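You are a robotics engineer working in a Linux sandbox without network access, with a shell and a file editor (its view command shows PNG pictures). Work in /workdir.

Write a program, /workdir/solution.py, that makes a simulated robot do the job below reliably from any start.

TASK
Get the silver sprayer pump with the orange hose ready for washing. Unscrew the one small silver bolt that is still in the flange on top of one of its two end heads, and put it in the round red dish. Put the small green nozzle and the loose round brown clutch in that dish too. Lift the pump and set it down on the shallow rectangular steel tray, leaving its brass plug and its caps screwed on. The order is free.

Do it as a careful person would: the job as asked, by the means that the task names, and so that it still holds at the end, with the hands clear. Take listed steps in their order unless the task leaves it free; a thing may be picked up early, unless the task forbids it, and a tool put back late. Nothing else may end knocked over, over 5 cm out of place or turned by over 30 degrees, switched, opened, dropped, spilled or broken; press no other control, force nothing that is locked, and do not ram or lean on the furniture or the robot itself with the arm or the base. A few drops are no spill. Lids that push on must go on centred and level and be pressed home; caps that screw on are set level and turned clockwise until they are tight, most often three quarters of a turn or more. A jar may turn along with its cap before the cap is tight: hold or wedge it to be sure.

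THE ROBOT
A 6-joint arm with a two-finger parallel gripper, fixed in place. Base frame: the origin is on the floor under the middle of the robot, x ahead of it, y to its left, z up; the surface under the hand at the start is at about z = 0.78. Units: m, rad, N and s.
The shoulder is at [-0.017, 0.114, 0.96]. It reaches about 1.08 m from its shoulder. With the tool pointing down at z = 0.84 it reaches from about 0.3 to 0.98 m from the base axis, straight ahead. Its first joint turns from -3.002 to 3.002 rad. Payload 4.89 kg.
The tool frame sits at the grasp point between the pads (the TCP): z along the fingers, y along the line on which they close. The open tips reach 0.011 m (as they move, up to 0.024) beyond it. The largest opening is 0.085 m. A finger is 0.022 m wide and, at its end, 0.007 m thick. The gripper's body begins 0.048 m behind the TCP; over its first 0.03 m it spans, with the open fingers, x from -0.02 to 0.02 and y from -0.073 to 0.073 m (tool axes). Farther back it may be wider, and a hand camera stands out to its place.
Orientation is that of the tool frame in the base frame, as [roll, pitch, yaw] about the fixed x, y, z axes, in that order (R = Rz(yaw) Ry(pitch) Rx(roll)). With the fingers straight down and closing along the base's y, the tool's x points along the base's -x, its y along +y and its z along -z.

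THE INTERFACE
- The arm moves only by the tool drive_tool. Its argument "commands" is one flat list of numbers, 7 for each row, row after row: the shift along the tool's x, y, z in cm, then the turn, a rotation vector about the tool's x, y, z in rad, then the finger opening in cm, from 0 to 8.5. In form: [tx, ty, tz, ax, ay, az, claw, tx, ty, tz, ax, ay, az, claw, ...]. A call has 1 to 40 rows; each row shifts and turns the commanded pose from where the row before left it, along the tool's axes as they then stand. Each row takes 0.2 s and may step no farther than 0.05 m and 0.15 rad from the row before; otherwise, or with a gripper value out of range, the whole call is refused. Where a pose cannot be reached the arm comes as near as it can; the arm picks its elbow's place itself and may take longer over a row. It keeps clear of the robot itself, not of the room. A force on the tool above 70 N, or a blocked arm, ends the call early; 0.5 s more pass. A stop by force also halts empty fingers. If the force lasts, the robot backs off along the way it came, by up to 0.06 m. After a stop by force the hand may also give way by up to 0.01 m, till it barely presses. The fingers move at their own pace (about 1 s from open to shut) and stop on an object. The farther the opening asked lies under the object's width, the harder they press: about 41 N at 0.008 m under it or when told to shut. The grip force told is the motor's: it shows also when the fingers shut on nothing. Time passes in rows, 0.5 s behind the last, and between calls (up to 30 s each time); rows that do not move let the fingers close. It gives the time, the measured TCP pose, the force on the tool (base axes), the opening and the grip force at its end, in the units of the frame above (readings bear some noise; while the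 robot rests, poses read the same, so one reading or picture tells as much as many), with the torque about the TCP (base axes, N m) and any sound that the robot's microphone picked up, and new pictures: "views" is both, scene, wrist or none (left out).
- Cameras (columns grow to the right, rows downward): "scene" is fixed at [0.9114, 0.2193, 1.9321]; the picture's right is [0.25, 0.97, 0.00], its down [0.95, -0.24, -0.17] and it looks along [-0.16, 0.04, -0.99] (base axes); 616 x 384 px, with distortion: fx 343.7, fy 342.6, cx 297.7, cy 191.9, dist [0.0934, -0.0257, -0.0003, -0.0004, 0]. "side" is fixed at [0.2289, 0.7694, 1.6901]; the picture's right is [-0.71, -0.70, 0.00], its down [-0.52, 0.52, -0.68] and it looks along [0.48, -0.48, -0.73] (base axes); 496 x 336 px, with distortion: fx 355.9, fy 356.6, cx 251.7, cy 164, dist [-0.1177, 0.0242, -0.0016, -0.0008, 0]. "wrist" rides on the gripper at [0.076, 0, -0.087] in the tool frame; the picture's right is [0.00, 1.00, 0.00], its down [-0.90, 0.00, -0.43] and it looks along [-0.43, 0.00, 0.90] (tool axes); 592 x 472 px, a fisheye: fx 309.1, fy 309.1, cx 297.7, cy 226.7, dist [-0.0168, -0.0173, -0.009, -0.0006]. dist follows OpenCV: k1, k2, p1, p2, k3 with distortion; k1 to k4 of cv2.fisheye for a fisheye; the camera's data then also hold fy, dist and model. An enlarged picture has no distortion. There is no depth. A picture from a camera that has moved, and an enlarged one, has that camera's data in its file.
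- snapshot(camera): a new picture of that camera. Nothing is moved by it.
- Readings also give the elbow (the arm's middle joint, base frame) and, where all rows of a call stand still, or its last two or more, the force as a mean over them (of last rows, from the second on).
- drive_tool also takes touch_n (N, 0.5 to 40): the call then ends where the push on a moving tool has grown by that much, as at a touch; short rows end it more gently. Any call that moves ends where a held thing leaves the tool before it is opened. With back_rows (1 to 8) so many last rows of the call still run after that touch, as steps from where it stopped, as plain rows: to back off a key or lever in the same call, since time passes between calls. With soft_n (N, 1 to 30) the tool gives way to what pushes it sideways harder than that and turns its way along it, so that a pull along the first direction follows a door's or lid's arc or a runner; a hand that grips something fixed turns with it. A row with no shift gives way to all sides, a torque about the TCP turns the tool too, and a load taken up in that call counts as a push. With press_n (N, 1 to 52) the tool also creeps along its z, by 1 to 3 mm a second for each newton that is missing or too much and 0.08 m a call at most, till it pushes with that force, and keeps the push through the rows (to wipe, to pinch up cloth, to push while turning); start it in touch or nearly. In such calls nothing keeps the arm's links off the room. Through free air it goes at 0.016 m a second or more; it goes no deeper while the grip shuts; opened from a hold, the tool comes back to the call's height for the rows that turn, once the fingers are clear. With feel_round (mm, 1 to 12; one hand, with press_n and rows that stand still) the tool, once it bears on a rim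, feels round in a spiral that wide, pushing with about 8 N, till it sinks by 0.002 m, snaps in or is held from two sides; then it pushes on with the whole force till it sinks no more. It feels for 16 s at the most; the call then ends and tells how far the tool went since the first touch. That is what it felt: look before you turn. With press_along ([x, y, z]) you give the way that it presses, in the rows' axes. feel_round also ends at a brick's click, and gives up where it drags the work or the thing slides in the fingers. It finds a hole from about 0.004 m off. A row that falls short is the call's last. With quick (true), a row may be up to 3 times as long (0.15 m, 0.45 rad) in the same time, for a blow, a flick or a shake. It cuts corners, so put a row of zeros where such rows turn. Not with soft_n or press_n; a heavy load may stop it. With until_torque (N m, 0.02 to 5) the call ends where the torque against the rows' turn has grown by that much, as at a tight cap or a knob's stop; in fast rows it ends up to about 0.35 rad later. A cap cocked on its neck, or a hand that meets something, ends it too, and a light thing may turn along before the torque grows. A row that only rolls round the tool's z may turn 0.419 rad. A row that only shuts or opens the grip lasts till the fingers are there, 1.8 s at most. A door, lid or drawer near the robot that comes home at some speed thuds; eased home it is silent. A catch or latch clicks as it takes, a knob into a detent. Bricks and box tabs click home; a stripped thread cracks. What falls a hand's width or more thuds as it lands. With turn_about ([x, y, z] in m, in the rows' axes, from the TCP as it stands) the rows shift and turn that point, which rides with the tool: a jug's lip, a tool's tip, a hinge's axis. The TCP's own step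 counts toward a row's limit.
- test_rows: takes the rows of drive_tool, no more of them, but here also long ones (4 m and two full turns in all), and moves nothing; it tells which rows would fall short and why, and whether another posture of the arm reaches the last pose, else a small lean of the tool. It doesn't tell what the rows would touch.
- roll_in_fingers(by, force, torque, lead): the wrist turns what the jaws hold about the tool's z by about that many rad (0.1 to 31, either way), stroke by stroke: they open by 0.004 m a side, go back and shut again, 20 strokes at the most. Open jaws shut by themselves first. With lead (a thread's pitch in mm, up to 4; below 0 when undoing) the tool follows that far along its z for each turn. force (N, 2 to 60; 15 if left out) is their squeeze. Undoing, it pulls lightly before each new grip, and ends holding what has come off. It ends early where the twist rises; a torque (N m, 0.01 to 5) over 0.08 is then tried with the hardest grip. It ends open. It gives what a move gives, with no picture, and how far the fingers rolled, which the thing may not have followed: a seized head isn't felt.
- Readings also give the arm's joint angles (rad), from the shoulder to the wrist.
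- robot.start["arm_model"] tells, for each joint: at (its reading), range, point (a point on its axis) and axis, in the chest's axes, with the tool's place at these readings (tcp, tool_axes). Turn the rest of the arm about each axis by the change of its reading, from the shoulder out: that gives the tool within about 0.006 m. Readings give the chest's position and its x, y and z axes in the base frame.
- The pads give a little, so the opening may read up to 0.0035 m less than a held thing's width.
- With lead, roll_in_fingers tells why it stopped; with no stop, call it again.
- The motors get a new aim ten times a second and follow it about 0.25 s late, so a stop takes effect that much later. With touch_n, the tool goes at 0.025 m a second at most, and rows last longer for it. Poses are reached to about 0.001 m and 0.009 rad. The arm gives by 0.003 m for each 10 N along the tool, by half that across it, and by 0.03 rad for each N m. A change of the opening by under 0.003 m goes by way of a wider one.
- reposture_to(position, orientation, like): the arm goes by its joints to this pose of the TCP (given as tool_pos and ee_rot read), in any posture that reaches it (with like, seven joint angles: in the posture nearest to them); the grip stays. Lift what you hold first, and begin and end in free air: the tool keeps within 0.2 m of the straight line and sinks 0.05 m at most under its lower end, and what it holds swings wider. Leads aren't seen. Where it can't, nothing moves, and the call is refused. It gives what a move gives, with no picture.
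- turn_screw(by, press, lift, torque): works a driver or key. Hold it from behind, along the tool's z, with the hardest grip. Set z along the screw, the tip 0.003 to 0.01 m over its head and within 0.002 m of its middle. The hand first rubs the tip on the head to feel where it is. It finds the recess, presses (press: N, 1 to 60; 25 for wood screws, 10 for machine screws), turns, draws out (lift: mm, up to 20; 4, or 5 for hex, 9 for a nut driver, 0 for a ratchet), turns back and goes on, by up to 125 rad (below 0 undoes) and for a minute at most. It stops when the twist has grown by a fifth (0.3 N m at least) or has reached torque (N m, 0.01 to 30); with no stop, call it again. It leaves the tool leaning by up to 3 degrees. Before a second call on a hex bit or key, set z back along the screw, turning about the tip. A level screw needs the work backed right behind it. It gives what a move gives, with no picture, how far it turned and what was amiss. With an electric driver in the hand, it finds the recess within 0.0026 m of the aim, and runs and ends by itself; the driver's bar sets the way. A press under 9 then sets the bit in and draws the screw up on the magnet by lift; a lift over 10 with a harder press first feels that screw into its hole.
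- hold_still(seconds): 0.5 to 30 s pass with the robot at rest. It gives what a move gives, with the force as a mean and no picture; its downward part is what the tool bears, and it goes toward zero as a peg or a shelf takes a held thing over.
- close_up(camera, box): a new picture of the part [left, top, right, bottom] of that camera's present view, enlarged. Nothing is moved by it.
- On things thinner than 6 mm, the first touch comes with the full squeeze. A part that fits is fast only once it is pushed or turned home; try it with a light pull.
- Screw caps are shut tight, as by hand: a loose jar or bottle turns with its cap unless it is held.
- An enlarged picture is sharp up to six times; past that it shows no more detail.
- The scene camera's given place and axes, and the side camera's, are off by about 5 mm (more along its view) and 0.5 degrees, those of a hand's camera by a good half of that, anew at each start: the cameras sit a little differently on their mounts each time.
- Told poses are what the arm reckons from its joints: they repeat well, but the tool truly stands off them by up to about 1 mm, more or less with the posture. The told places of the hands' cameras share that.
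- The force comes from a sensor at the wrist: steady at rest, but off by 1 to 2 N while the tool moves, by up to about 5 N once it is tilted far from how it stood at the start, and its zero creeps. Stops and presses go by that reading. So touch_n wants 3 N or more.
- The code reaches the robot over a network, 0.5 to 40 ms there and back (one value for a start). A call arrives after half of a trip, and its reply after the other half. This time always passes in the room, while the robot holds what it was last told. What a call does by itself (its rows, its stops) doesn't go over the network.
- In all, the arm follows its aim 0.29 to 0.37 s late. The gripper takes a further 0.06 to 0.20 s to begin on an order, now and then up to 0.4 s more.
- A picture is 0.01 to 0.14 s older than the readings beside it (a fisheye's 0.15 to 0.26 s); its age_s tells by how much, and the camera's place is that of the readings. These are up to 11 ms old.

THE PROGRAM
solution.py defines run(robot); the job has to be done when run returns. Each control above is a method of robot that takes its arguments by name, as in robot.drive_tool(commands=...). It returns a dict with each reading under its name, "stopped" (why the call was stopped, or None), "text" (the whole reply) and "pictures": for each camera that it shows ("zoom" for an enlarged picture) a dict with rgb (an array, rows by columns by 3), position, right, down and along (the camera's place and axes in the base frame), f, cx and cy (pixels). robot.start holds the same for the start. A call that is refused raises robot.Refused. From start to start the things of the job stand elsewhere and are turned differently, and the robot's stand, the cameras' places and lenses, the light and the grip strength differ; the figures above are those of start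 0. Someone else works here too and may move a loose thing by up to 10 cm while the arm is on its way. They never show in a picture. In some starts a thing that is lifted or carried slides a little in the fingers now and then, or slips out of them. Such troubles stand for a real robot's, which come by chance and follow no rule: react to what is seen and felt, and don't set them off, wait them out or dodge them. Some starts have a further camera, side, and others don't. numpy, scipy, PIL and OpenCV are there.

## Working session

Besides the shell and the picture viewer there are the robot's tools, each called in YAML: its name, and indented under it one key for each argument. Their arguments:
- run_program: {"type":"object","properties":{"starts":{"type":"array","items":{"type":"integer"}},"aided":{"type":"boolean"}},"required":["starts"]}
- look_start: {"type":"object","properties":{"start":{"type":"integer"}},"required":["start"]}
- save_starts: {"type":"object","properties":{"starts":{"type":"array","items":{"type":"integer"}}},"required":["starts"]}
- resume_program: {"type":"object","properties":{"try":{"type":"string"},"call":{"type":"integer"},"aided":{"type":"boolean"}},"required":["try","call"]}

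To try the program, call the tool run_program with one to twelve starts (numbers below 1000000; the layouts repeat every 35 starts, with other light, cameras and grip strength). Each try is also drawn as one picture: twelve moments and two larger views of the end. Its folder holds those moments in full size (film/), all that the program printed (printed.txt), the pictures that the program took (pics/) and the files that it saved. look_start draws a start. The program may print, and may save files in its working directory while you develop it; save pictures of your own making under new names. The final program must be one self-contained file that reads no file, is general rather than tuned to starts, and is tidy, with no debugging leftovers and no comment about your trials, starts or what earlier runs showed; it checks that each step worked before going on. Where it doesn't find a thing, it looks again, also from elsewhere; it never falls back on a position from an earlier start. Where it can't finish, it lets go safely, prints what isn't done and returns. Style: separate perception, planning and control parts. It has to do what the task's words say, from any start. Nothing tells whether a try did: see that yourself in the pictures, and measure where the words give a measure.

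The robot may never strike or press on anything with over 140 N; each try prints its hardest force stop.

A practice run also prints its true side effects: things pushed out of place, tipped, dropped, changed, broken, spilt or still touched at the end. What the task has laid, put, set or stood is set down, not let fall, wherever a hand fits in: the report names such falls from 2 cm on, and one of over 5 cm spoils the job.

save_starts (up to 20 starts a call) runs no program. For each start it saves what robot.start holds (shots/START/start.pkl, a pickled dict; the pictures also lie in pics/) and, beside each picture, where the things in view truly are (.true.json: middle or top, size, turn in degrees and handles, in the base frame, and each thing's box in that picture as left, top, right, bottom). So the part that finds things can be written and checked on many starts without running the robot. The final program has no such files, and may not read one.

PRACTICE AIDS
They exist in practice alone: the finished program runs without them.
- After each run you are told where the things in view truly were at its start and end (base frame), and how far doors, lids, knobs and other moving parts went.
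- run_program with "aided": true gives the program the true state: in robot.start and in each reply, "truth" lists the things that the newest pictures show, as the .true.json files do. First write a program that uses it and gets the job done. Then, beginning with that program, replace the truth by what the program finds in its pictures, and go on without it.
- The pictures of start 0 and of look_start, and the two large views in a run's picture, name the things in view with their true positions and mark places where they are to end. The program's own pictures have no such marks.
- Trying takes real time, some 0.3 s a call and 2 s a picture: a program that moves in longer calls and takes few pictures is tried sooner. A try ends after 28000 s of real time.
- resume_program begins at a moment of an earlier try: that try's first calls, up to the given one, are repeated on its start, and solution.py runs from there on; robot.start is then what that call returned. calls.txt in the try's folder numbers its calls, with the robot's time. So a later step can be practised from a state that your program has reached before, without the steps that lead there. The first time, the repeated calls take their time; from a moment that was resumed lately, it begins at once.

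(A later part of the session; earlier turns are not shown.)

```bash
cd /workdir && cat src/p3_planning.py src/p4_control.py
```

```text
# ======================================================================================
# Planning
# ======================================================================================

SHOULDER = np.array([0.06, 0.0, 0.96])
CAMERA = np.array([0.076, 0.0, -0.087])
WIDEST = 0.085
FINGER_HALF_WIDTH = 11 * MM
TRAVEL = BENCH + 0.22       # the empty hand passes over everything on the bench at this height
OVER_PUMP = BENCH + 0.105   # the same for the underside of what it holds, and the pump
OVER_RIMS = BENCH + 0.043   # ... and the dish, the tray and loose tools
OVER_SCREWS = BENCH + 0.0175
SHOVE = 0.13                # a thing is sought this far round the place where it was

SURVEY = [Pose(np.array([x, y, BENCH + 0.34]), yaw, lean) for x, y, yaw, lean in (
    (0.6, 0.3, 0.0, 0.1), (0.85, 0.1, 0.0, 0.25), (0.55, -0.1, -0.3, 0.1),
    (0.72, 0.5, 0.6, 0.25), (0.42, 0.5, 0.9, 0.0), (0.42, 0.15, 0.0, 0.0))]


@dataclass(frozen=True)
class Part:
    """How a thing is taken. A grip is the hand's yaw to it, how far ahead of the thing's origin
    the fingers close, and a cost. The fingertips come down on something at the height of floor,
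    or up to leeway above that. Laid in the dish, the thing changes at least a patch of its picture."""
    shape: Shape
    grips: list
    opening: float
    width: float
    held: tuple
    radius: float
    patch: float = 0.0
    floor: float = 0.0
    leeway: float = 8 * MM
    weight: float = 0.0

    def fits(self, width):
        return self.held[0] <= width <= self.held[1]


def all_round(skew, *offsets):
    """Grips from every side; skew is what a radian away from square across the thing costs."""
    return [(turn, ahead, skew * abs(wrap(turn, np.pi)) + abs(ahead / (7 * MM)) ** 3)
            for turn in np.radians(range(0, 360, 10)) for ahead in (0.0, *offsets, *np.negative(offsets))]


LOOSE_CLUTCH = Part(CLUTCH, all_round(0.3), opening=0.066, width=0.05, held=(0.04, 0.056),
                    radius=26 * MM, patch=1200 * MM ** 2)
LOOSE_NOZZLE = Part(NOZZLE, all_round(1.5, 7 * MM, 10 * MM), opening=0.026, width=0.009, held=(0.004, 0.021),
                    radius=9 * MM, patch=60 * MM ** 2)
LOOSE_BOLT = Part(FALLEN_BOLT, all_round(0.0, 7 * MM, 10 * MM), opening=0.028, width=0.01, held=(0.003, 0.02),
                  radius=9 * MM, patch=12 * MM ** 2)
LOOSE_SPANNER = Part(SPANNER, [(np.pi, 0.058, 0.0), (np.pi, 0.048, 0.3), (np.pi, 0.038, 0.6)],
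                     opening=0.024, width=0.008, held=(0.005, 0.011), radius=11 * MM, leeway=4 * MM)
WHOLE_PUMP = Part(PUMP, [(0.0, -0.023, 0.0), (np.pi, 0.023, 3.0)],
                  opening=WIDEST, width=0.079, held=(0.074, 0.082), radius=0.15,
                  floor=65 * MM, leeway=25 * MM, weight=22.0)

# Upright columns that enclose the pump: x, y, radius, height.
PUMP_COLUMNS = MM * np.array([
    (0, 0, 55, 91), (-57, 20, 28, 85), (-57, -38, 28, 85), (-105, 25, 26, 90), (-105, -25, 26, 90),
    (0, 70, 30, 80), (0, -70, 30, 80), (0, 122, 32, 85), (0, -122, 32, 85), (-40, 88, 18, 65),
    (-40, -88, 18, 65), (-45, -114, 12, 48), (-70, -100, 12, 48), (-97, -82, 15, 52)])
NOTHING = np.zeros((0, 4))


def pump_columns(pump):
    columns = PUMP_COLUMNS.copy()
    columns[:, :2] = pump.point(columns[:, :3] * (1, 1, 0))[:, :2]
    columns[:, 3] += pump.pos[2]
    return columns


def dish_column(dish):
    return np.array([[*dish.pos[:2], 81 * MM, BENCH + DISH_RIM]])


def clearance(points, columns):
    """The smallest gap between points and columns, sideways or above."""
    sideways = apart(points[:, None], columns) - columns[:, 2]
    return np.maximum(sideways, points[:, None, 2] - columns[:, 3]).min(initial=1.0)


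def fingertip(opening):
    """How far the fingertips reach beyond the grasp point."""
    return np.interp(opening, MM * np.array([15, 30, 40, 50, 60, 70, 85]),
                     MM * np.array([24.4, 23.5, 22.5, 20.9, 18.7, 16.1, 10.8]))


def hand_points(pose, opening):
    """Points on the underside of the fingers, their links, the gripper's body and the camera."""
    half, tip = opening / 2, fingertip(opening)
    corners = [(11 * MM, half, tip), (11 * MM, half + 8 * MM, tip), (14 * MM, half + 16 * MM, tip - 0.035),
               (20 * MM, max(half + 0.031, 0.05), -0.045), (38 * MM, 0.045, -0.078), (38 * MM, 0.0, -0.078)]
    points = [(x * sx, y * sy, z) for x, y, z in corners for sx in (-1, 0, 1) for sy in (-1, 1)]
    points += [CAMERA + (x, y, 0.015) for x in (-0.02, 0.02) for y in (-0.025, 0, 0.025)]
    return pose.point(points)


def natural(yaw, point):
    """The same yaw, counted so that the last joint stays within its range at this point."""
    middle = bearing(point - SHOULDER) - 0.2
    return middle + wrap(yaw - middle)


def forearm_end(pose):
    """Where the forearm meets the wrist."""
    along = pose.rotation[:, 2]
    wrist = pose.pos - 0.242 * along
    left = heading(bearing(wrist - SHOULDER) + np.arccos(0.134 / max(apart(wrist, SHOULDER), 0.134)))
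    inward = np.cross(left, along)
    return wrist + 0.1 * inward / np.linalg.norm(inward) - 0.134 * left


def stretch(pose):
    """How far the upper arm and forearm must span together, as a share of what they safely can."""
    return np.linalg.norm(forearm_end(pose) - SHOULDER) / 0.81


def forearm_risk(pose, target):
    """From 0 to 1: how far the forearm both sinks to the height of the tall things on the
    bench and strays from the open line between the robot and its target."""
    end = forearm_end(pose)
    astray = abs((end - target) @ heading(bearing(target - SHOULDER) + np.pi / 2))
    return ramp(end[2], BENCH + 0.255, BENCH + 0.235) * ramp(astray, 0.045, 0.085)


def reachable(pose):
    return (stretch(pose) <= 1 and apart(pose.pos, SHOULDER) > 0.27
            and abs(pose.yaw - bearing(pose.pos - SHOULDER) + 0.2) < 2.9)


def pulled_in(pose):
    """The pose, brought toward the robot as far as the arm's length demands."""
    while stretch(pose) > 1.003:
        pose = pose.moved(-2 * MM * heading(bearing(pose.pos - SHOULDER)))
    return pose


def leans(point, yaw, most):
    """Growing leans that carry the fingers away from the robot."""
    return np.copysign(np.arange(0, most, 0.025), np.cos(yaw - bearing(point - SHOULDER)))


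def viewpoint(point, turn=0.0):
    """A pose from which the hand's camera sees a point from above, clear of the fingers."""
    yaw = natural(bearing(point - SHOULDER) + turn, point)
    for lean in leans(point, yaw, 0.6):
        eye = Pose(np.zeros(3), yaw, lean).point(CAMERA)
        ahead = np.tan(lean + 0.2) * (TRAVEL + eye[2] - point[2])
        pose = Pose(at_height(point - eye - ahead * heading(yaw), TRAVEL), yaw, lean)
        if stretch(pose) <= 1:
            break
    return pose


def reach_for(spot, yaw, width, tips, most=0.7):
    """The most upright pose with the fingertips round a spot and their lowest corner at a height."""
    depth, yaw = fingertip(width), natural(yaw, spot)
    for lean in leans(spot, yaw, most):
        pose = Pose.placing((0, 0, depth - 3 * MM), spot, yaw, lean)
        pose = pose.at(tips + depth * np.cos(lean) + FINGER_HALF_WIDTH * abs(np.sin(lean)))
        if reachable(pose) and reachable(pose.moved(0.04 * UP)):
            return pose
    return None


def plan_grasp(part, place, view, columns):
    """The grip whose fingers land on the plainest ground, with the hand clear of tall things."""
    ground = Plan(view, place.pos, 130, 1 * MM)
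    landing = [(x, side * y, 0) for x in np.linspace(-0.013, 0.013, 9) for side in (-1, 1)
               for y in np.linspace(part.width / 2 + 5 * MM, part.opening / 2 + 10 * MM, 6)]
    choices = []
    for turn, ahead, cost in part.grips:
        spot = place.point(ahead * heading(turn))
        pose = reach_for(spot, place.angle + turn, part.width, place.pos[2] + part.floor)
        gap = clearance(hand_points(pose, part.opening), columns) if pose else -1
        if gap > 0:
            cost += 6 * ground.share("busy", spot + turned(landing, pose.yaw)) + 3 * ramp(gap, 15 * MM, 0)
            cost += 2 * abs(pose.lean) + 8 * forearm_risk(pose, spot) + 0.1 * abs(pose.yaw - bearing(spot))
            choices.append((cost, pose))
    if not choices:
        raise Trouble(f"the hand cannot get at the {part.shape.name}")
    return min(choices, key=lambda choice: choice[0])[1]


def plan_release(part, dish, floor, columns):
    """Where to let a part go in the dish: on bare floor if there is any, with the fingertips
    just above the screws that lie there. The forearm runs to the right of the hand, so a hand
    that has to lean does so toward the right, which keeps the forearm in line with the dish."""
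    radial, room = bearing(dish.pos - SHOULDER), 56 * MM - part.radius
    grid = np.array([(x, y, 0) for x in np.linspace(-1, 1, 15) for y in np.linspace(-1, 1, 15) if x * x + y * y <= 1])
    choices = []
    for spot in dish.pos + room * grid:
        cover = 1 - floor.share("red", spot + (part.radius + 3 * MM) * grid) if floor else 0
        crowding = ramp(clearance(at_height(spot, BENCH)[None], columns) - part.radius, 6 * MM, -part.radius)
        for turn in (-0.7, -0.35):
            pose = reach_for(spot, radial + turn, part.width, OVER_SCREWS, most=0.58)
            if pose:
                squeeze = ramp(clearance(hand_points(pose, part.width + 0.01), columns), 4 * MM, -4 * MM)
                strain = 2 * max(0.0, pose.lean - 0.2) + 8 * forearm_risk(pose, dish.pos)
                choices.append((cover + 3 * crowding + squeeze + strain + 0.2 * apart(spot, dish.pos) / room, pose))
    if not choices:
        raise Trouble("the dish is out of reach")
    return min(choices, key=lambda choice: choice[0])[1]


def plan_route(start, end, dish, part, hang, columns):
    """Poses that carry a part to a pose over the dish, as low as the things in the way allow.
    They cross the rim on the robot's side, where the hand can pick up what may fall beside it."""
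    gate = end.moved((dish.pos - 0.11 * heading(bearing(dish.pos - SHOULDER)) - end.point((0, 0, hang))) * (1, 1, 0))
    poses = [first.toward(last, share).at(end.pos[2]) for first, last in ((start, gate), (gate, end))
             for share in np.linspace(0, 1, int(apart(first.pos, last.pos) / 0.03) + 2)]
    load = [(part.radius * x, part.radius * y, hang) for x, y in ((1, 0), (-1, 0), (0, 1), (0, -1))]
    blocked = [clearance(np.vstack([hand_points(pose, part.width), pose.point(load)]), columns) < 15 * MM
               for pose in poses]
    return [pose.at(OVER_PUMP + hang) if any(blocked[max(0, index - 1):index + 2]) else pose
            for index, pose in enumerate(poses)]


def drawing_out(spanner, columns):
    """The shift that gets the spanner out from under anything that overhangs it."""
    body = spanner.point([(x, 0, 0) for x in np.linspace(-0.14, 0, 15)])
    for distance in np.arange(0, 0.12, 0.01):
        if clearance(body + distance * heading(spanner.angle), columns) > 18 * MM:
            break
    return distance * heading(spanner.angle)


# The bolt's head sits a little off the middle of the pads, to keep them clear of the port.
PIVOT = np.array([3 * MM, 0.0, 0.0])
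PITCH, BOLT_LENGTH, OFF_THE_HEAD = 1 * MM, 13 * MM, 16 * MM
SIXTH = np.pi / 3


def on_bolt(bolt, turn, height):
    return Pose.placing(PIVOT, at_height(bolt.pos, height), bolt.angle + turn)


def square_on(bolt, flats, least):
    """The first turn of the hand, from the least one on, that lays the pads on two flats."""
    return least + (flats - SIXTH / 2 - bolt.angle - least) % SIXTH


def stroke(bolt, height, before, start, end):
    """Rows that open the fingers, go back from one turn to the start, and twist the head to the end."""
    def swing(first, last, opening):
        turns = np.linspace(first, last, int(np.ceil(abs(last - first) / 0.27)) + 1)
        return [(on_bolt(bolt, turn, height), opening) for turn in (*turns, last, last)]

    return swing(before, start, OFF_THE_HEAD) + swing(start, end, 0.0)


def spanner_line(pump, bolt, flats, sweep):
    """The direction in which to push the spanner's jaw onto the head, so that the handle sweeps
    beyond the pump's end, rather on the side away from the port."""
    outward = heading(pump.angle + np.pi / 2) * np.sign(pump.own(bolt.pos)[1]) + 0.27 * heading(bolt.angle)
    middle = bearing(-outward) - sweep / 2
    return middle + wrap(flats + np.pi / 2 - middle, SIXTH)


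TRAY_FLOOR = 3 * MM


def plan_setting(pump, tray, outer):
    """Where the pump stands in the tray: its feet lengthwise on the floor, its heads over the
    sides, and its outer point (in its own axes) away from the robot."""
    angle = max((tray.angle, tray.angle + np.pi), key=lambda angle: turned(outer, angle) @ (tray.pos - SHOULDER))
    return Place(at_height(tray.pos, pump.pos[2]) + 38 * MM * heading(angle), pump.angle + wrap(angle - pump.angle))


def plan_approach(pump, grasp, goal):
    """Poses that lift the pump, draw it out lengthwise from among its neighbours, and bring it
    beside its goal, where the hand's camera sees the tray past it."""
    lifted = grasp.at(BENCH + WHOLE_PUMP.floor + fingertip(WHOLE_PUMP.width) + 0.042)
    over = pump.carrying(lifted, goal)
    sides = [over.moved(side * 0.17 * heading(over.yaw + np.pi / 2) + 0.03 * heading(over.yaw)) for side in (1, -1)]
    beside = max(sides, key=lambda pose: apart(pose.pos, SHOULDER))
    lengthwise = heading(pump.angle + np.pi / 2)
    return lifted, lifted.moved(np.clip((beside.pos - lifted.pos) @ lengthwise, -0.08, 0.08) * lengthwise), beside


# ======================================================================================
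# Control
# ======================================================================================

ROW_TIME = 0.2
HOVER = 0.06
FAST, STEADY, SLOW, GENTLE, CREEP = 0.18, 0.09, 0.025, 0.01, 0.004


class Arm:
    """Drives the tool along straight lines and keeps track of the commanded pose."""

    def __init__(self, robot):
        self.robot = robot
        self.reading = robot.start
        self.opening = min(self.width, WIDEST)
        self.take_stock()

    def take_stock(self):
        self.aim, self.aim_axes = self.pose, self.axes

    @property
    def axes(self):
        return Rotation.from_euler("xyz", self.reading["ee_rot"]).as_matrix()

    @property
    def pose(self):
        """The measured pose. The last joint tells which way round the yaw has been reached."""
        axes, joints = self.axes, self.reading["joint angles"]
        rough = joints[0] - joints[-1]
        return Pose(np.array(self.reading["tool_pos"]), rough + wrap(bearing(axes[:, 1]) - np.pi / 2 - rough),
                    wrap(np.arctan2(axes[2, 0], axes[2, 2]) - np.pi))

    @property
    def width(self):
        return self.reading["grip_width"]

    @property
    def force(self):
        return np.array(self.reading["wrist_force"])

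    def drive(self, path, **options):
        """Runs through (pose, opening) pairs, one a row. Returns whether a touch ended it."""
        pivot = options.get("turn_about", (0, 0, 0))
        for first in range(0, len(path), 40):
            commands = []
            for pose, self.opening in path[first:first + 40]:
                back = self.aim_axes.T
                commands += [*(100 * back @ (pose.point(pivot) - self.aim.point(pivot))),
                             *Rotation.from_matrix(back @ pose.rotation).as_rotvec(), 100 * self.opening]
                self.aim, self.aim_axes = pose, pose.rotation
            try:
                self.reading = self.robot.drive_tool(commands=[round(float(c), 7) for c in commands], **options)
            except self.robot.Refused as refusal:
                self.take_stock()
                raise Trouble(f"a move was refused ({refusal})")
            stopped = self.reading["stopped"]
            if not stopped and "press_n" not in options and np.linalg.norm(self.pose.pos - self.aim.pos) > 0.02:
                stopped = "it fell short"
            if stopped or "press_n" in options:
                self.take_stock()
            if stopped and "left the tool" in stopped:
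                raise Slipped
            if stopped and "touch_n" in options and "blocked" not in stopped:
                return True
            if stopped:
                raise Trouble(f"the arm was held up ({stopped})")
        return False

    def move(self, *poses, speed=FAST, spin=0.55, opening=None, settle=0, **options):
        opening = self.opening if opening is None else opening
        path, start = [], self.aim
        for end in map(pulled_in, poses):
            time = max(np.linalg.norm(end.pos - start.pos) / speed,
                       np.hypot(end.yaw - start.yaw, end.lean - start.lean) / spin)
            rows = int(np.ceil(time / ROW_TIME - 1e-6))
            path += [(pulled_in(start.toward(end, (row + 1) / rows)), opening) for row in range(rows)]
            start = end
        return self.drive(path + [(start, opening)] * (settle or not path), **options)

    def settle_on(self, pose, within=0.4 * MM):
        """Takes out what is left between the measured pose and this one."""
        pose = pulled_in(pose)
        for _ in range(2):
            twist = Rotation.from_matrix(self.axes.T @ pose.rotation).magnitude()
            if np.linalg.norm(self.pose.pos - pose.pos) > within or twist > 0.012:
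                self.take_stock()
                self.move(pose, speed=SLOW, settle=1)

    def travel(self, pose, opening=None):
        """Goes up, across above everything, and down to a pose."""
        height = max(TRAVEL, min(self.aim.pos[2], pose.pos[2]))
        over = [self.aim.at(max(height, self.aim.pos[2])), pose.at(max(height, pose.pos[2]))]
        near = apart(self.aim.pos, pose.pos) < 0.015 and abs(self.aim.yaw - pose.yaw) < 0.2
        self.move(*([] if near else over), pose, opening=opening, settle=2)
        self.settle_on(pose, within=1.5 * MM)

    def feel(self, pose, force=3.5, speed=GENTLE):
        """Moves toward a pose and stops at a touch. Returns whether there was one."""
        return self.move(pose, speed=speed, touch_n=force)

    def grip(self, opening):
        self.drive([(self.aim, opening)] * 3)


class Hand:
    """Takes things, carries them and lets them go, checking its grip as it does."""

    def __init__(self, arm, scout):
        self.arm, self.scout = arm, scout
        self.part = None

    def obstacles(self, part):
        pump = self.scout.known.get(PUMP.name)
        return pump_columns(pump) if pump and part is not WHOLE_PUMP else NOTHING

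    def take(self, part, view, place):
        """Grips a thing as low down as the fingers go. Returns where it lay."""
        arm, name = self.arm, part.shape.name
        dish = self.scout.known.get(DISH.name)
        grasp = plan_grasp(part, place, view, np.vstack([self.obstacles(part), dish_column(dish) if dish else NOTHING]))
        arm.travel(grasp.moved(HOVER * UP), part.opening)
        seen = self.scout.measure(self.scout.look(), part.shape, place)
        if seen.score < 0.7 * part.shape.sure:
            raise Trouble(f"the {name} is no longer where it was")
        closing = (fingertip(part.width) - fingertip(part.opening)) * np.cos(grasp.lean)
        ground = place.carrying(grasp, seen, np.pi).moved(-closing * UP)
        arm.move(ground.moved(HOVER * UP), speed=SLOW)
        if not arm.feel(ground.moved(6 * MM * UP), speed=SLOW):
            arm.feel(ground.moved(-4 * MM * UP), speed=1.5 * CREEP)
        if arm.pose.pos[2] > ground.pos[2] + part.leeway:
            raise Trouble(f"the fingers met something beside the {name}")
        arm.move(ground.at(arm.pose.pos[2] + closing + 0.3 * MM), speed=GENTLE, settle=1)
        arm.grip(0.0)
        if not part.fits(arm.width):
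            raise Trouble(f"the fingers have missed the {name}")
        self.part = part
        return seen

    def check(self):
        if not self.part.fits(self.arm.width):
            raise Slipped

    def carry(self, *poses, speed=STEADY):
        self.arm.move(*poses, speed=speed, settle=2)
        self.check()

    def ease(self, pose, speed=GENTLE):
        """Carries toward a pose and stops at a touch. Returns whether there was one."""
        touched = self.arm.feel(pose, 3 + self.part.weight / 2, speed)
        self.check()
        return touched

    def steer(self, *poses):
        """Carries something so heavy that it would shove aside whatever it met. A single jolt
        may come from the load itself, so only a repeated stop counts."""
        for pose in poses:
            for _ in range(3):
                stopped = self.arm.move(pose, speed=SLOW, spin=0.25, touch_n=10)
                self.check()
                if not stopped:
                    break
            else:
                raise Trouble(f"the {self.part.shape.name} has met something on its way")
        self.carry()

    def carry_to_dish(self, end, dish, hang):
        start = self.arm.aim
        route = plan_route(start, end, dish, self.part, hang, self.obstacles(self.part))
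        self.carry(start.at(max(route[0].pos[2], start.pos[2])), *route)

    def release(self):
        """Opens the fingers just enough, notes where the thing is, and draws them out."""
        arm = self.arm
        if self.part:
            self.scout.known[self.part.shape.name] = Place(arm.pose.point((0, 0, 0.02))).at(BENCH)
        self.part = None
        arm.grip(min(max(arm.width + 8 * MM, arm.opening), WIDEST))
        arm.move(arm.aim.moved(0.03 * UP), speed=SLOW)

    def let_go(self):
        """After trouble: sets down whatever is still held, and goes up."""
        arm = self.arm
        with suppress(Trouble):
            if self.part and self.part.fits(arm.width):
                self.ease(arm.aim.at(BENCH), SLOW)
        with suppress(Trouble):
            self.release()
        with suppress(Trouble):
            arm.move(arm.aim.at(max(TRAVEL, arm.aim.pos[2])))
```

```bash
cd /workdir && cat src/p1_geometry.py src/p2_perception.py
```

```text
"""Get the sprayer pump ready for washing.

The loose clutch, the green nozzle and the bolt from the pump's flange go into the red dish,
then the pump is set down in the steel tray. Units are m, rad, N and s, in the base frame.
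"""
from contextlib import suppress
from dataclasses import dataclass, replace
from functools import cached_property

import cv2
import numpy as np
from scipy.optimize import least_squares
from scipy.spatial.transform import Rotation

MM = 0.001
BENCH = 0.78
UP = np.array([0.0, 0.0, 1.0])


class Trouble(Exception):
    """A step did not go as planned."""


class Slipped(Trouble):
    def __init__(self):
        super().__init__("what the fingers held has slipped out")


# ======================================================================================
# Geometry
# ======================================================================================

def heading(angle):
    """The level unit vector at this angle from the base's x axis."""
    return np.array([np.cos(angle), np.sin(angle), 0.0])


def bearing(vector):
    return float(np.arctan2(vector[1], vector[0]))


def wrap(angle, period=2 * np.pi):
    return (angle + period / 2) % period - period / 2


def apart(a, b):
    """The level distance between points."""
    return np.linalg.norm(np.asarray(a)[..., :2] - np.asarray(b)[..., :2], axis=-1)


def at_height(point, z):
    return np.array([point[0], point[1], z])


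def turned(points, angle):
    return np.asarray(points, float) @ Rotation.from_euler("z", angle).as_matrix().T


@dataclass(frozen=True)
class Pose:
    """A pose of the tool. At yaw 0 the camera is on the robot's side and the fingers close
    along y; a positive lean tips the fingers away from the camera's side."""
    pos: np.ndarray
    yaw: float = 0.0
    lean: float = 0.0

    @property
    def rotation(self):
        return Rotation.from_euler("ZY", [self.yaw, np.pi - self.lean]).as_matrix()

    def point(self, in_tool):
        return self.pos + np.asarray(in_tool, float) @ self.rotation.T

    def moved(self, shift):
        return replace(self, pos=self.pos + shift)

    def at(self, z):
        return replace(self, pos=at_height(self.pos, z))

    def toward(self, other, part):
        return Pose(self.pos + part * (other.pos - self.pos),
                    self.yaw + part * (other.yaw - self.yaw),
                    self.lean + part * (other.lean - self.lean))

    @staticmethod
    def placing(in_tool, point, yaw, lean=0.0):
        """The pose that brings a point riding with the tool to a point in the room."""
        return Pose(point - Pose(np.zeros(3), yaw, lean).point(in_tool), yaw, lean)


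@dataclass(frozen=True)
class Place:
    """Where a thing is: its origin, its turn about the vertical, and how well it matched."""
    pos: np.ndarray
    angle: float = 0.0
    score: float = 0.0

    def point(self, own):
        return self.pos + turned(own, self.angle)

    def own(self, point):
        return turned(np.asarray(point) - self.pos, -self.angle)

    def at(self, z):
        return replace(self, pos=at_height(self.pos, z))

    def carrying(self, pose, other, period=2 * np.pi):
        """Where a pose that rides with the thing comes to when the thing is at another place."""
        other = replace(other, angle=self.angle + wrap(other.angle - self.angle, period))
        return replace(pose, pos=other.point(self.own(pose.pos)), yaw=pose.yaw + other.angle - self.angle)

    def carried(self, start, end):
        """Where the thing comes to when an upright hand takes it from one pose to another."""
        turn = end.yaw - start.yaw
        return replace(self, pos=end.pos + turned(self.pos - start.pos, turn), angle=self.angle + turn)


# ======================================================================================
# Perception
# ======================================================================================

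class View:
    """A picture together with its camera."""

    def __init__(self, picture, shift=(0, 0, 0), twist=(0, 0, 0), balance=None):
        self.rgb = np.ascontiguousarray(picture["rgb"])
        self.position = np.array(picture["position"]) + shift
        self.axes = Rotation.from_rotvec(twist).apply([picture[axis] for axis in ("right", "down", "along")])
        self.focal = np.array([picture["f"], picture.get("fy") or picture["f"]])
        self.centre = np.array([picture["cx"], picture["cy"]])
        self.fisheye = picture.get("model") == "fisheye"
        self.radial = list(picture.get("dist", ()))[:4 if self.fisheye else 2]
        if balance is None:
            colours = self.rgb[::4, ::4].reshape(-1, 3).astype(np.float32)
            grey = np.median(colours[(colours.max(1) > 60) & (colours.max(1) < 250)], axis=0)
            balance = grey.mean() / grey
        self.balance = balance

    def project(self, points):
        """The pixels of points; those far outside the lens's field get (-1000, -1000)."""
        local = (np.asarray(points) - self.position) @ self.axes.T
        off_axis = np.linalg.norm(local[..., :2], axis=-1, keepdims=True) + 1e-9
        angle = np.arctan2(off_axis, local[..., 2:])
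        spread = angle if self.fisheye else np.tan(np.minimum(angle, 1.0))
        spread = spread * np.polyval([*self.radial[::-1], 1.0], spread ** 2)
        pixels = self.centre + self.focal * local[..., :2] / off_axis * spread
        return np.where(angle < 1.0, pixels, -1000.0)

    def grain(self, point):
        """The size of one pixel at a point."""
        return np.linalg.norm(point - self.position) / self.focal[0]

    def passes(self, target, point):
        """How far from a point, on its level, the line of sight to a target passes."""
        sight = target - self.position
        return apart(self.position + sight * (point[2] - self.position[2]) / sight[2], point)


class Plan:
    """What a view shows, redrawn as a square plan of one level. Cell [i, j] lies i steps
    along x and j steps along y from the corner."""

    def __init__(self, view, centre, cells, step, blur=0.0):
        offsets = step * np.arange(-cells, cells + 1)
        self.points = centre + np.stack(np.meshgrid(offsets, offsets, 0.0, indexing="ij"), -1)[:, :, 0]
        pixels = view.project(self.points).astype(np.float32)
        self.seen = np.all((pixels >= 1) & (pixels <= np.array(view.rgb.shape[1::-1]) - 2), axis=-1)
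        grain = view.grain(centre)
        source = cv2.GaussianBlur(view.rgb, (0, 0), max(0.3, 0.35 * step / grain))
        self.rgb = cv2.remap(source, pixels, None, cv2.INTER_LINEAR, borderMode=cv2.BORDER_REPLICATE)
        self.rgb = (self.rgb * view.balance).astype(np.float32)
        self.blur = max(0.7, 0.6 * grain / step, blur / step)
        self.step = step
        self.layers = {}

    def layer(self, name):
        """How strongly each cell shows a colour (by name) or an edge (by its direction's number)."""
        if name not in self.layers:
            self.layers[name] = np.where(self.seen, self.work_out(name), 0).astype(np.float32)
        return self.layers[name]

    def share(self, name, points):
        """The mean of a layer at these points."""
        cells = np.rint((np.asarray(points) - self.points[0, 0])[:, :2] / self.step).astype(int)
        return float(self.layer(name)[tuple(np.clip(cells, 0, len(self.points) - 1).T)].mean())

    def work_out(self, name):
        if name == "busy":
            return ramp(np.abs(self.edges), 0.3, 0.7)
        if not isinstance(name, str):
            twice = 2 * np.pi * name / DIRECTIONS
            return np.cos(twice) * self.edges.real + np.sin(twice) * self.edges.imag
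        red, green, blue = np.moveaxis(self.rgb + 8, -1, 0)
        if name == "red":
            return ramp(1 - green / red, 0.3, 0.5) * ramp((green - blue) / (red - np.minimum(blue, red - 1)), 0.3, 0.15)
        if name == "orange":
            return ramp(1 - blue / red, 0.3, 0.5) * ramp((green - blue) / (red - np.minimum(blue, red - 1)), 0.15, 0.3)
        if name == "green":
            return ramp(1 - red / green, 0.2, 0.45) * ramp(1 - blue / green, 0.1, 0.25)
        if name == "warm":
            return ramp(1 - blue / red, 0.03, 0.2)
        shade = np.log(red + green + blue)
        span, full = {"light": (8 * MM, 0.4), "ridge": (2 * MM, 0.12)}[name]
        return np.clip((shade - cv2.GaussianBlur(shade, (0, 0), span / self.step)) / full, -1, 1)

    @cached_property
    def edges(self):
        """Edges as complex numbers: twice their direction, with a strength of up to one."""
        shade = cv2.GaussianBlur(np.log(self.rgb + 20), (0, 0), self.blur)
        slope = (np.gradient(shade, axis=0) + 1j * np.gradient(shade, axis=1)) * 3 * self.blur
        energy = np.mean(np.abs(slope) ** 2, axis=-1).astype(np.float32)
        size = 2 * int(round(1.5 * self.blur)) + 1
        return np.mean(slope ** 2, axis=-1) / (cv2.dilate(energy, np.ones((size, size))) + 0.1 ** 2)


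def ramp(value, zero, one):
    return np.clip((value - zero) / (one - zero), 0, 1)


DIRECTIONS = 16


@dataclass(frozen=True)
class Stroke:
    """Points of a thing, all at one height, where a layer should be high (or, with a
    negative weight, low). Edge points also have the direction across their edge."""
    layer: str
    points: np.ndarray
    across: np.ndarray
    weight: float


def line(layer, height, corners, count, weight=1.0):
    """Points spread evenly along a line through corners; lengths are in mm."""
    corners = np.array(corners, float) @ [1, 1j]
    sides = np.diff(corners)
    ends = np.concatenate([[0], np.cumsum(np.abs(sides))])
    stations = (np.arange(count) + 0.5) / count * ends[-1]
    points = np.interp(stations, ends, corners)
    across = np.angle(sides[np.searchsorted(ends, stations) - 1]) + np.pi / 2
    return Stroke(layer, MM * np.column_stack([points.real, points.imag, np.full(count, height)]), across, weight)


def ring(layer, height, centre, radius, count, weight=1.0, arc=(0, 360)):
    angles = np.radians(np.linspace(*arc, 2 * count + 1))[1::2]
    points = np.array(centre) + radius * np.column_stack([np.cos(angles), np.sin(angles)])
    return Stroke(layer, MM * np.column_stack([points, np.full(count, height)]), angles, weight)


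def box(left, right, low, high):
    return [(left, low), (right, low), (right, high), (left, high), (left, low)]


@dataclass(frozen=True)
class Shape:
    """What a thing looks like from above. It is matched on grids from coarse to fine, at each of
    some heights above a guess, and counts as found with a score of at least sure."""
    name: str
    strokes: list
    coarse: float
    fine: float
    period: float = 2 * np.pi
    sure: float = 0.5
    heights: tuple = (0.0,)

    @cached_property
    def radius(self):
        return max(apart(stroke.points, (0, 0)).max() for stroke in self.strokes)

    @cached_property
    def middle(self):
        points = np.vstack([stroke.points for stroke in self.strokes])
        return (points.min(axis=0) + points.max(axis=0)) / 2


def match(view, shape, guess, reach, swing, step, count=1):
    """The best places for a shape within reach and swing of a guess, on a grid of this step."""
    cells, margin = int(np.ceil(reach / step)), int(shape.radius / step) + 2
    plans = {z: Plan(view, guess.pos + z * UP, cells + margin, step, 1.5 * shape.fine)
             for z in {stroke.points[0, 2] for stroke in shape.strokes}}
    swing = min(swing, shape.period / 2)
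    angles = guess.angle + np.linspace(-swing, swing, 2 * int(np.ceil(swing * shape.radius / step / 1.5)) + 1)
    size = 2 * cells + 1
    best, best_angle = np.full((size, size), -np.inf, np.float32), np.zeros((size, size))
    for angle in angles:
        total = np.zeros((size, size), np.float32)
        for stroke in shape.strokes:
            plan = plans[stroke.points[0, 2]]
            corners = margin + np.rint(turned(stroke.points, angle)[:, :2] / step).astype(int)
            directions = np.rint((stroke.across + angle) / np.pi * DIRECTIONS).astype(int) % DIRECTIONS
            part = np.zeros_like(total)
            for (i, j), direction in zip(corners.tolist(), directions.tolist()):
                part += plan.layer(direction if stroke.layer == "edge" else stroke.layer)[i:i + size, j:j + size]
            total += part * np.float32(stroke.weight / len(corners))
        best_angle[total > best] = angle
        best = np.maximum(best, total)
    best /= sum(stroke.weight for stroke in shape.strokes if stroke.weight > 0)
    places = []
    for _ in range(count):
        i, j = np.unravel_index(np.argmax(best), best.shape)
        places.append(Place(guess.pos + step * np.array([i - cells, j - cells, 0]), best_angle[i, j], float(best[i, j])))
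        best[max(0, i - margin):i + margin, max(0, j - margin):j + margin] = -np.inf
    return places


def refine(view, shape, place):
    """Sharpens a coarse match. The score is that of the first finer grid."""
    step, scores = shape.coarse, []
    while step > shape.fine:
        reach, step = (1.5 if scores else 2.5) * step, max(step / 2.5, shape.fine)
        place, = match(view, shape, place, reach, reach / shape.radius, step)
        scores.append(place.score)
    return replace(place, score=scores[0])


def locate(view, shape, guess, reach, swing=np.pi):
    """The best match near a guess, however poor."""
    places = match(view, shape, guess, reach, swing, shape.coarse, count=2)
    return max((refine(view, shape, place) for place in places if place.score > 0.6 * places[0].score or place is places[0]),
               key=lambda place: place.score)


def candidates(view, shape):
    """Likely places of a thing anywhere in an overview, best first."""
    middle = view.position + view.axes[2] * (BENCH - view.position[2]) / view.axes[2, 2]
    middle = at_height((middle + view.position) / 2, BENCH)
    if view.grain(middle) > shape.coarse:
        return []
    places = match(view, shape, Place(middle), min(0.65, 0.8 * (view.position[2] - BENCH)), np.pi, shape.coarse, 3)
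    places = sorted((refine(view, shape, place) for place in places), key=lambda place: -place.score)
    return [place for place in places if place.score > 0.7 * shape.sure]


def fit_mount(sightings, pump, mount):
    """The hand camera's shift and twist on its mount, and the pump's place, that best explain
    where the pump's ports were seen. A sighting is (tool axes, view, place seen, port)."""
    def misses(values):
        place = Place(pump.pos + (*values[:2], 0), pump.angle + values[2])
        errors = [(mount + values[3:]) / np.repeat([2.5 * MM, 0.005], 3)]
        for axes, view, seen, port in sightings:
            ray = Rotation.from_rotvec(axes @ values[6:]).apply(seen.pos + PORT_HEIGHT * UP - view.position)
            eye, target = view.position + axes @ values[3:6], place.point(port) + PORT_HEIGHT * UP
            errors.append((eye + ray * (target[2] - eye[2]) / ray[2] - target)[:2] / (0.2 * MM))
        return np.concatenate(errors)

    values = least_squares(misses, np.zeros(9), x_scale=1 * MM).x
    return mount + values[3:], Place(pump.pos + (*values[:2], 0), pump.angle + values[2], pump.score)


def difference(before, after, slack, discount=0.0):
    """How far each cell of a plan differs from all within slack cells in an earlier one, whatever
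    the exposure. With a discount, changes count for less where there was much to be seen."""
    was, now = np.log(before.rgb + 20), np.log(after.rgb + 20)
    now -= np.median(now - was, axis=(0, 1))
    near = np.ones((2 * slack + 1,) * 2)
    low, high = cv2.erode(was, near), cv2.dilate(was, near)
    beyond = np.maximum(now - high, low - now).max(axis=-1) - discount * (high - low).max(axis=-1)
    return cv2.GaussianBlur((beyond * (before.seen & after.seen)).clip(0), (0, 0), 2.5)


def area_changed(before, after):
    """The area in which two plans of the dish's floor differ."""
    inside = apart(after.points, after.points.mean(axis=(0, 1))) < 66 * MM
    return np.sum(difference(before, after, 1)[inside] > 0.25) * after.step ** 2


def newcomers(before, after, centre):
    """The middles of small patches that differ between two views from one pose, clearest first."""
    old, new = (Plan(view, centre + 5 * MM * UP, 200, 1 * MM) for view in (before, after))
    change = difference(old, new, 3, 0.3) * (apart(new.points, centre) < 0.2)
    count, labels = cv2.connectedComponents((change > 0.08).astype(np.uint8))
    patches = sorted((labels == label for label in range(1, count)), key=lambda patch: -change[patch].max())
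    return [at_height(np.average(new.points[patch], axis=0, weights=change[patch]), BENCH)
            for patch in patches if 10 < patch.sum() < 900]
```

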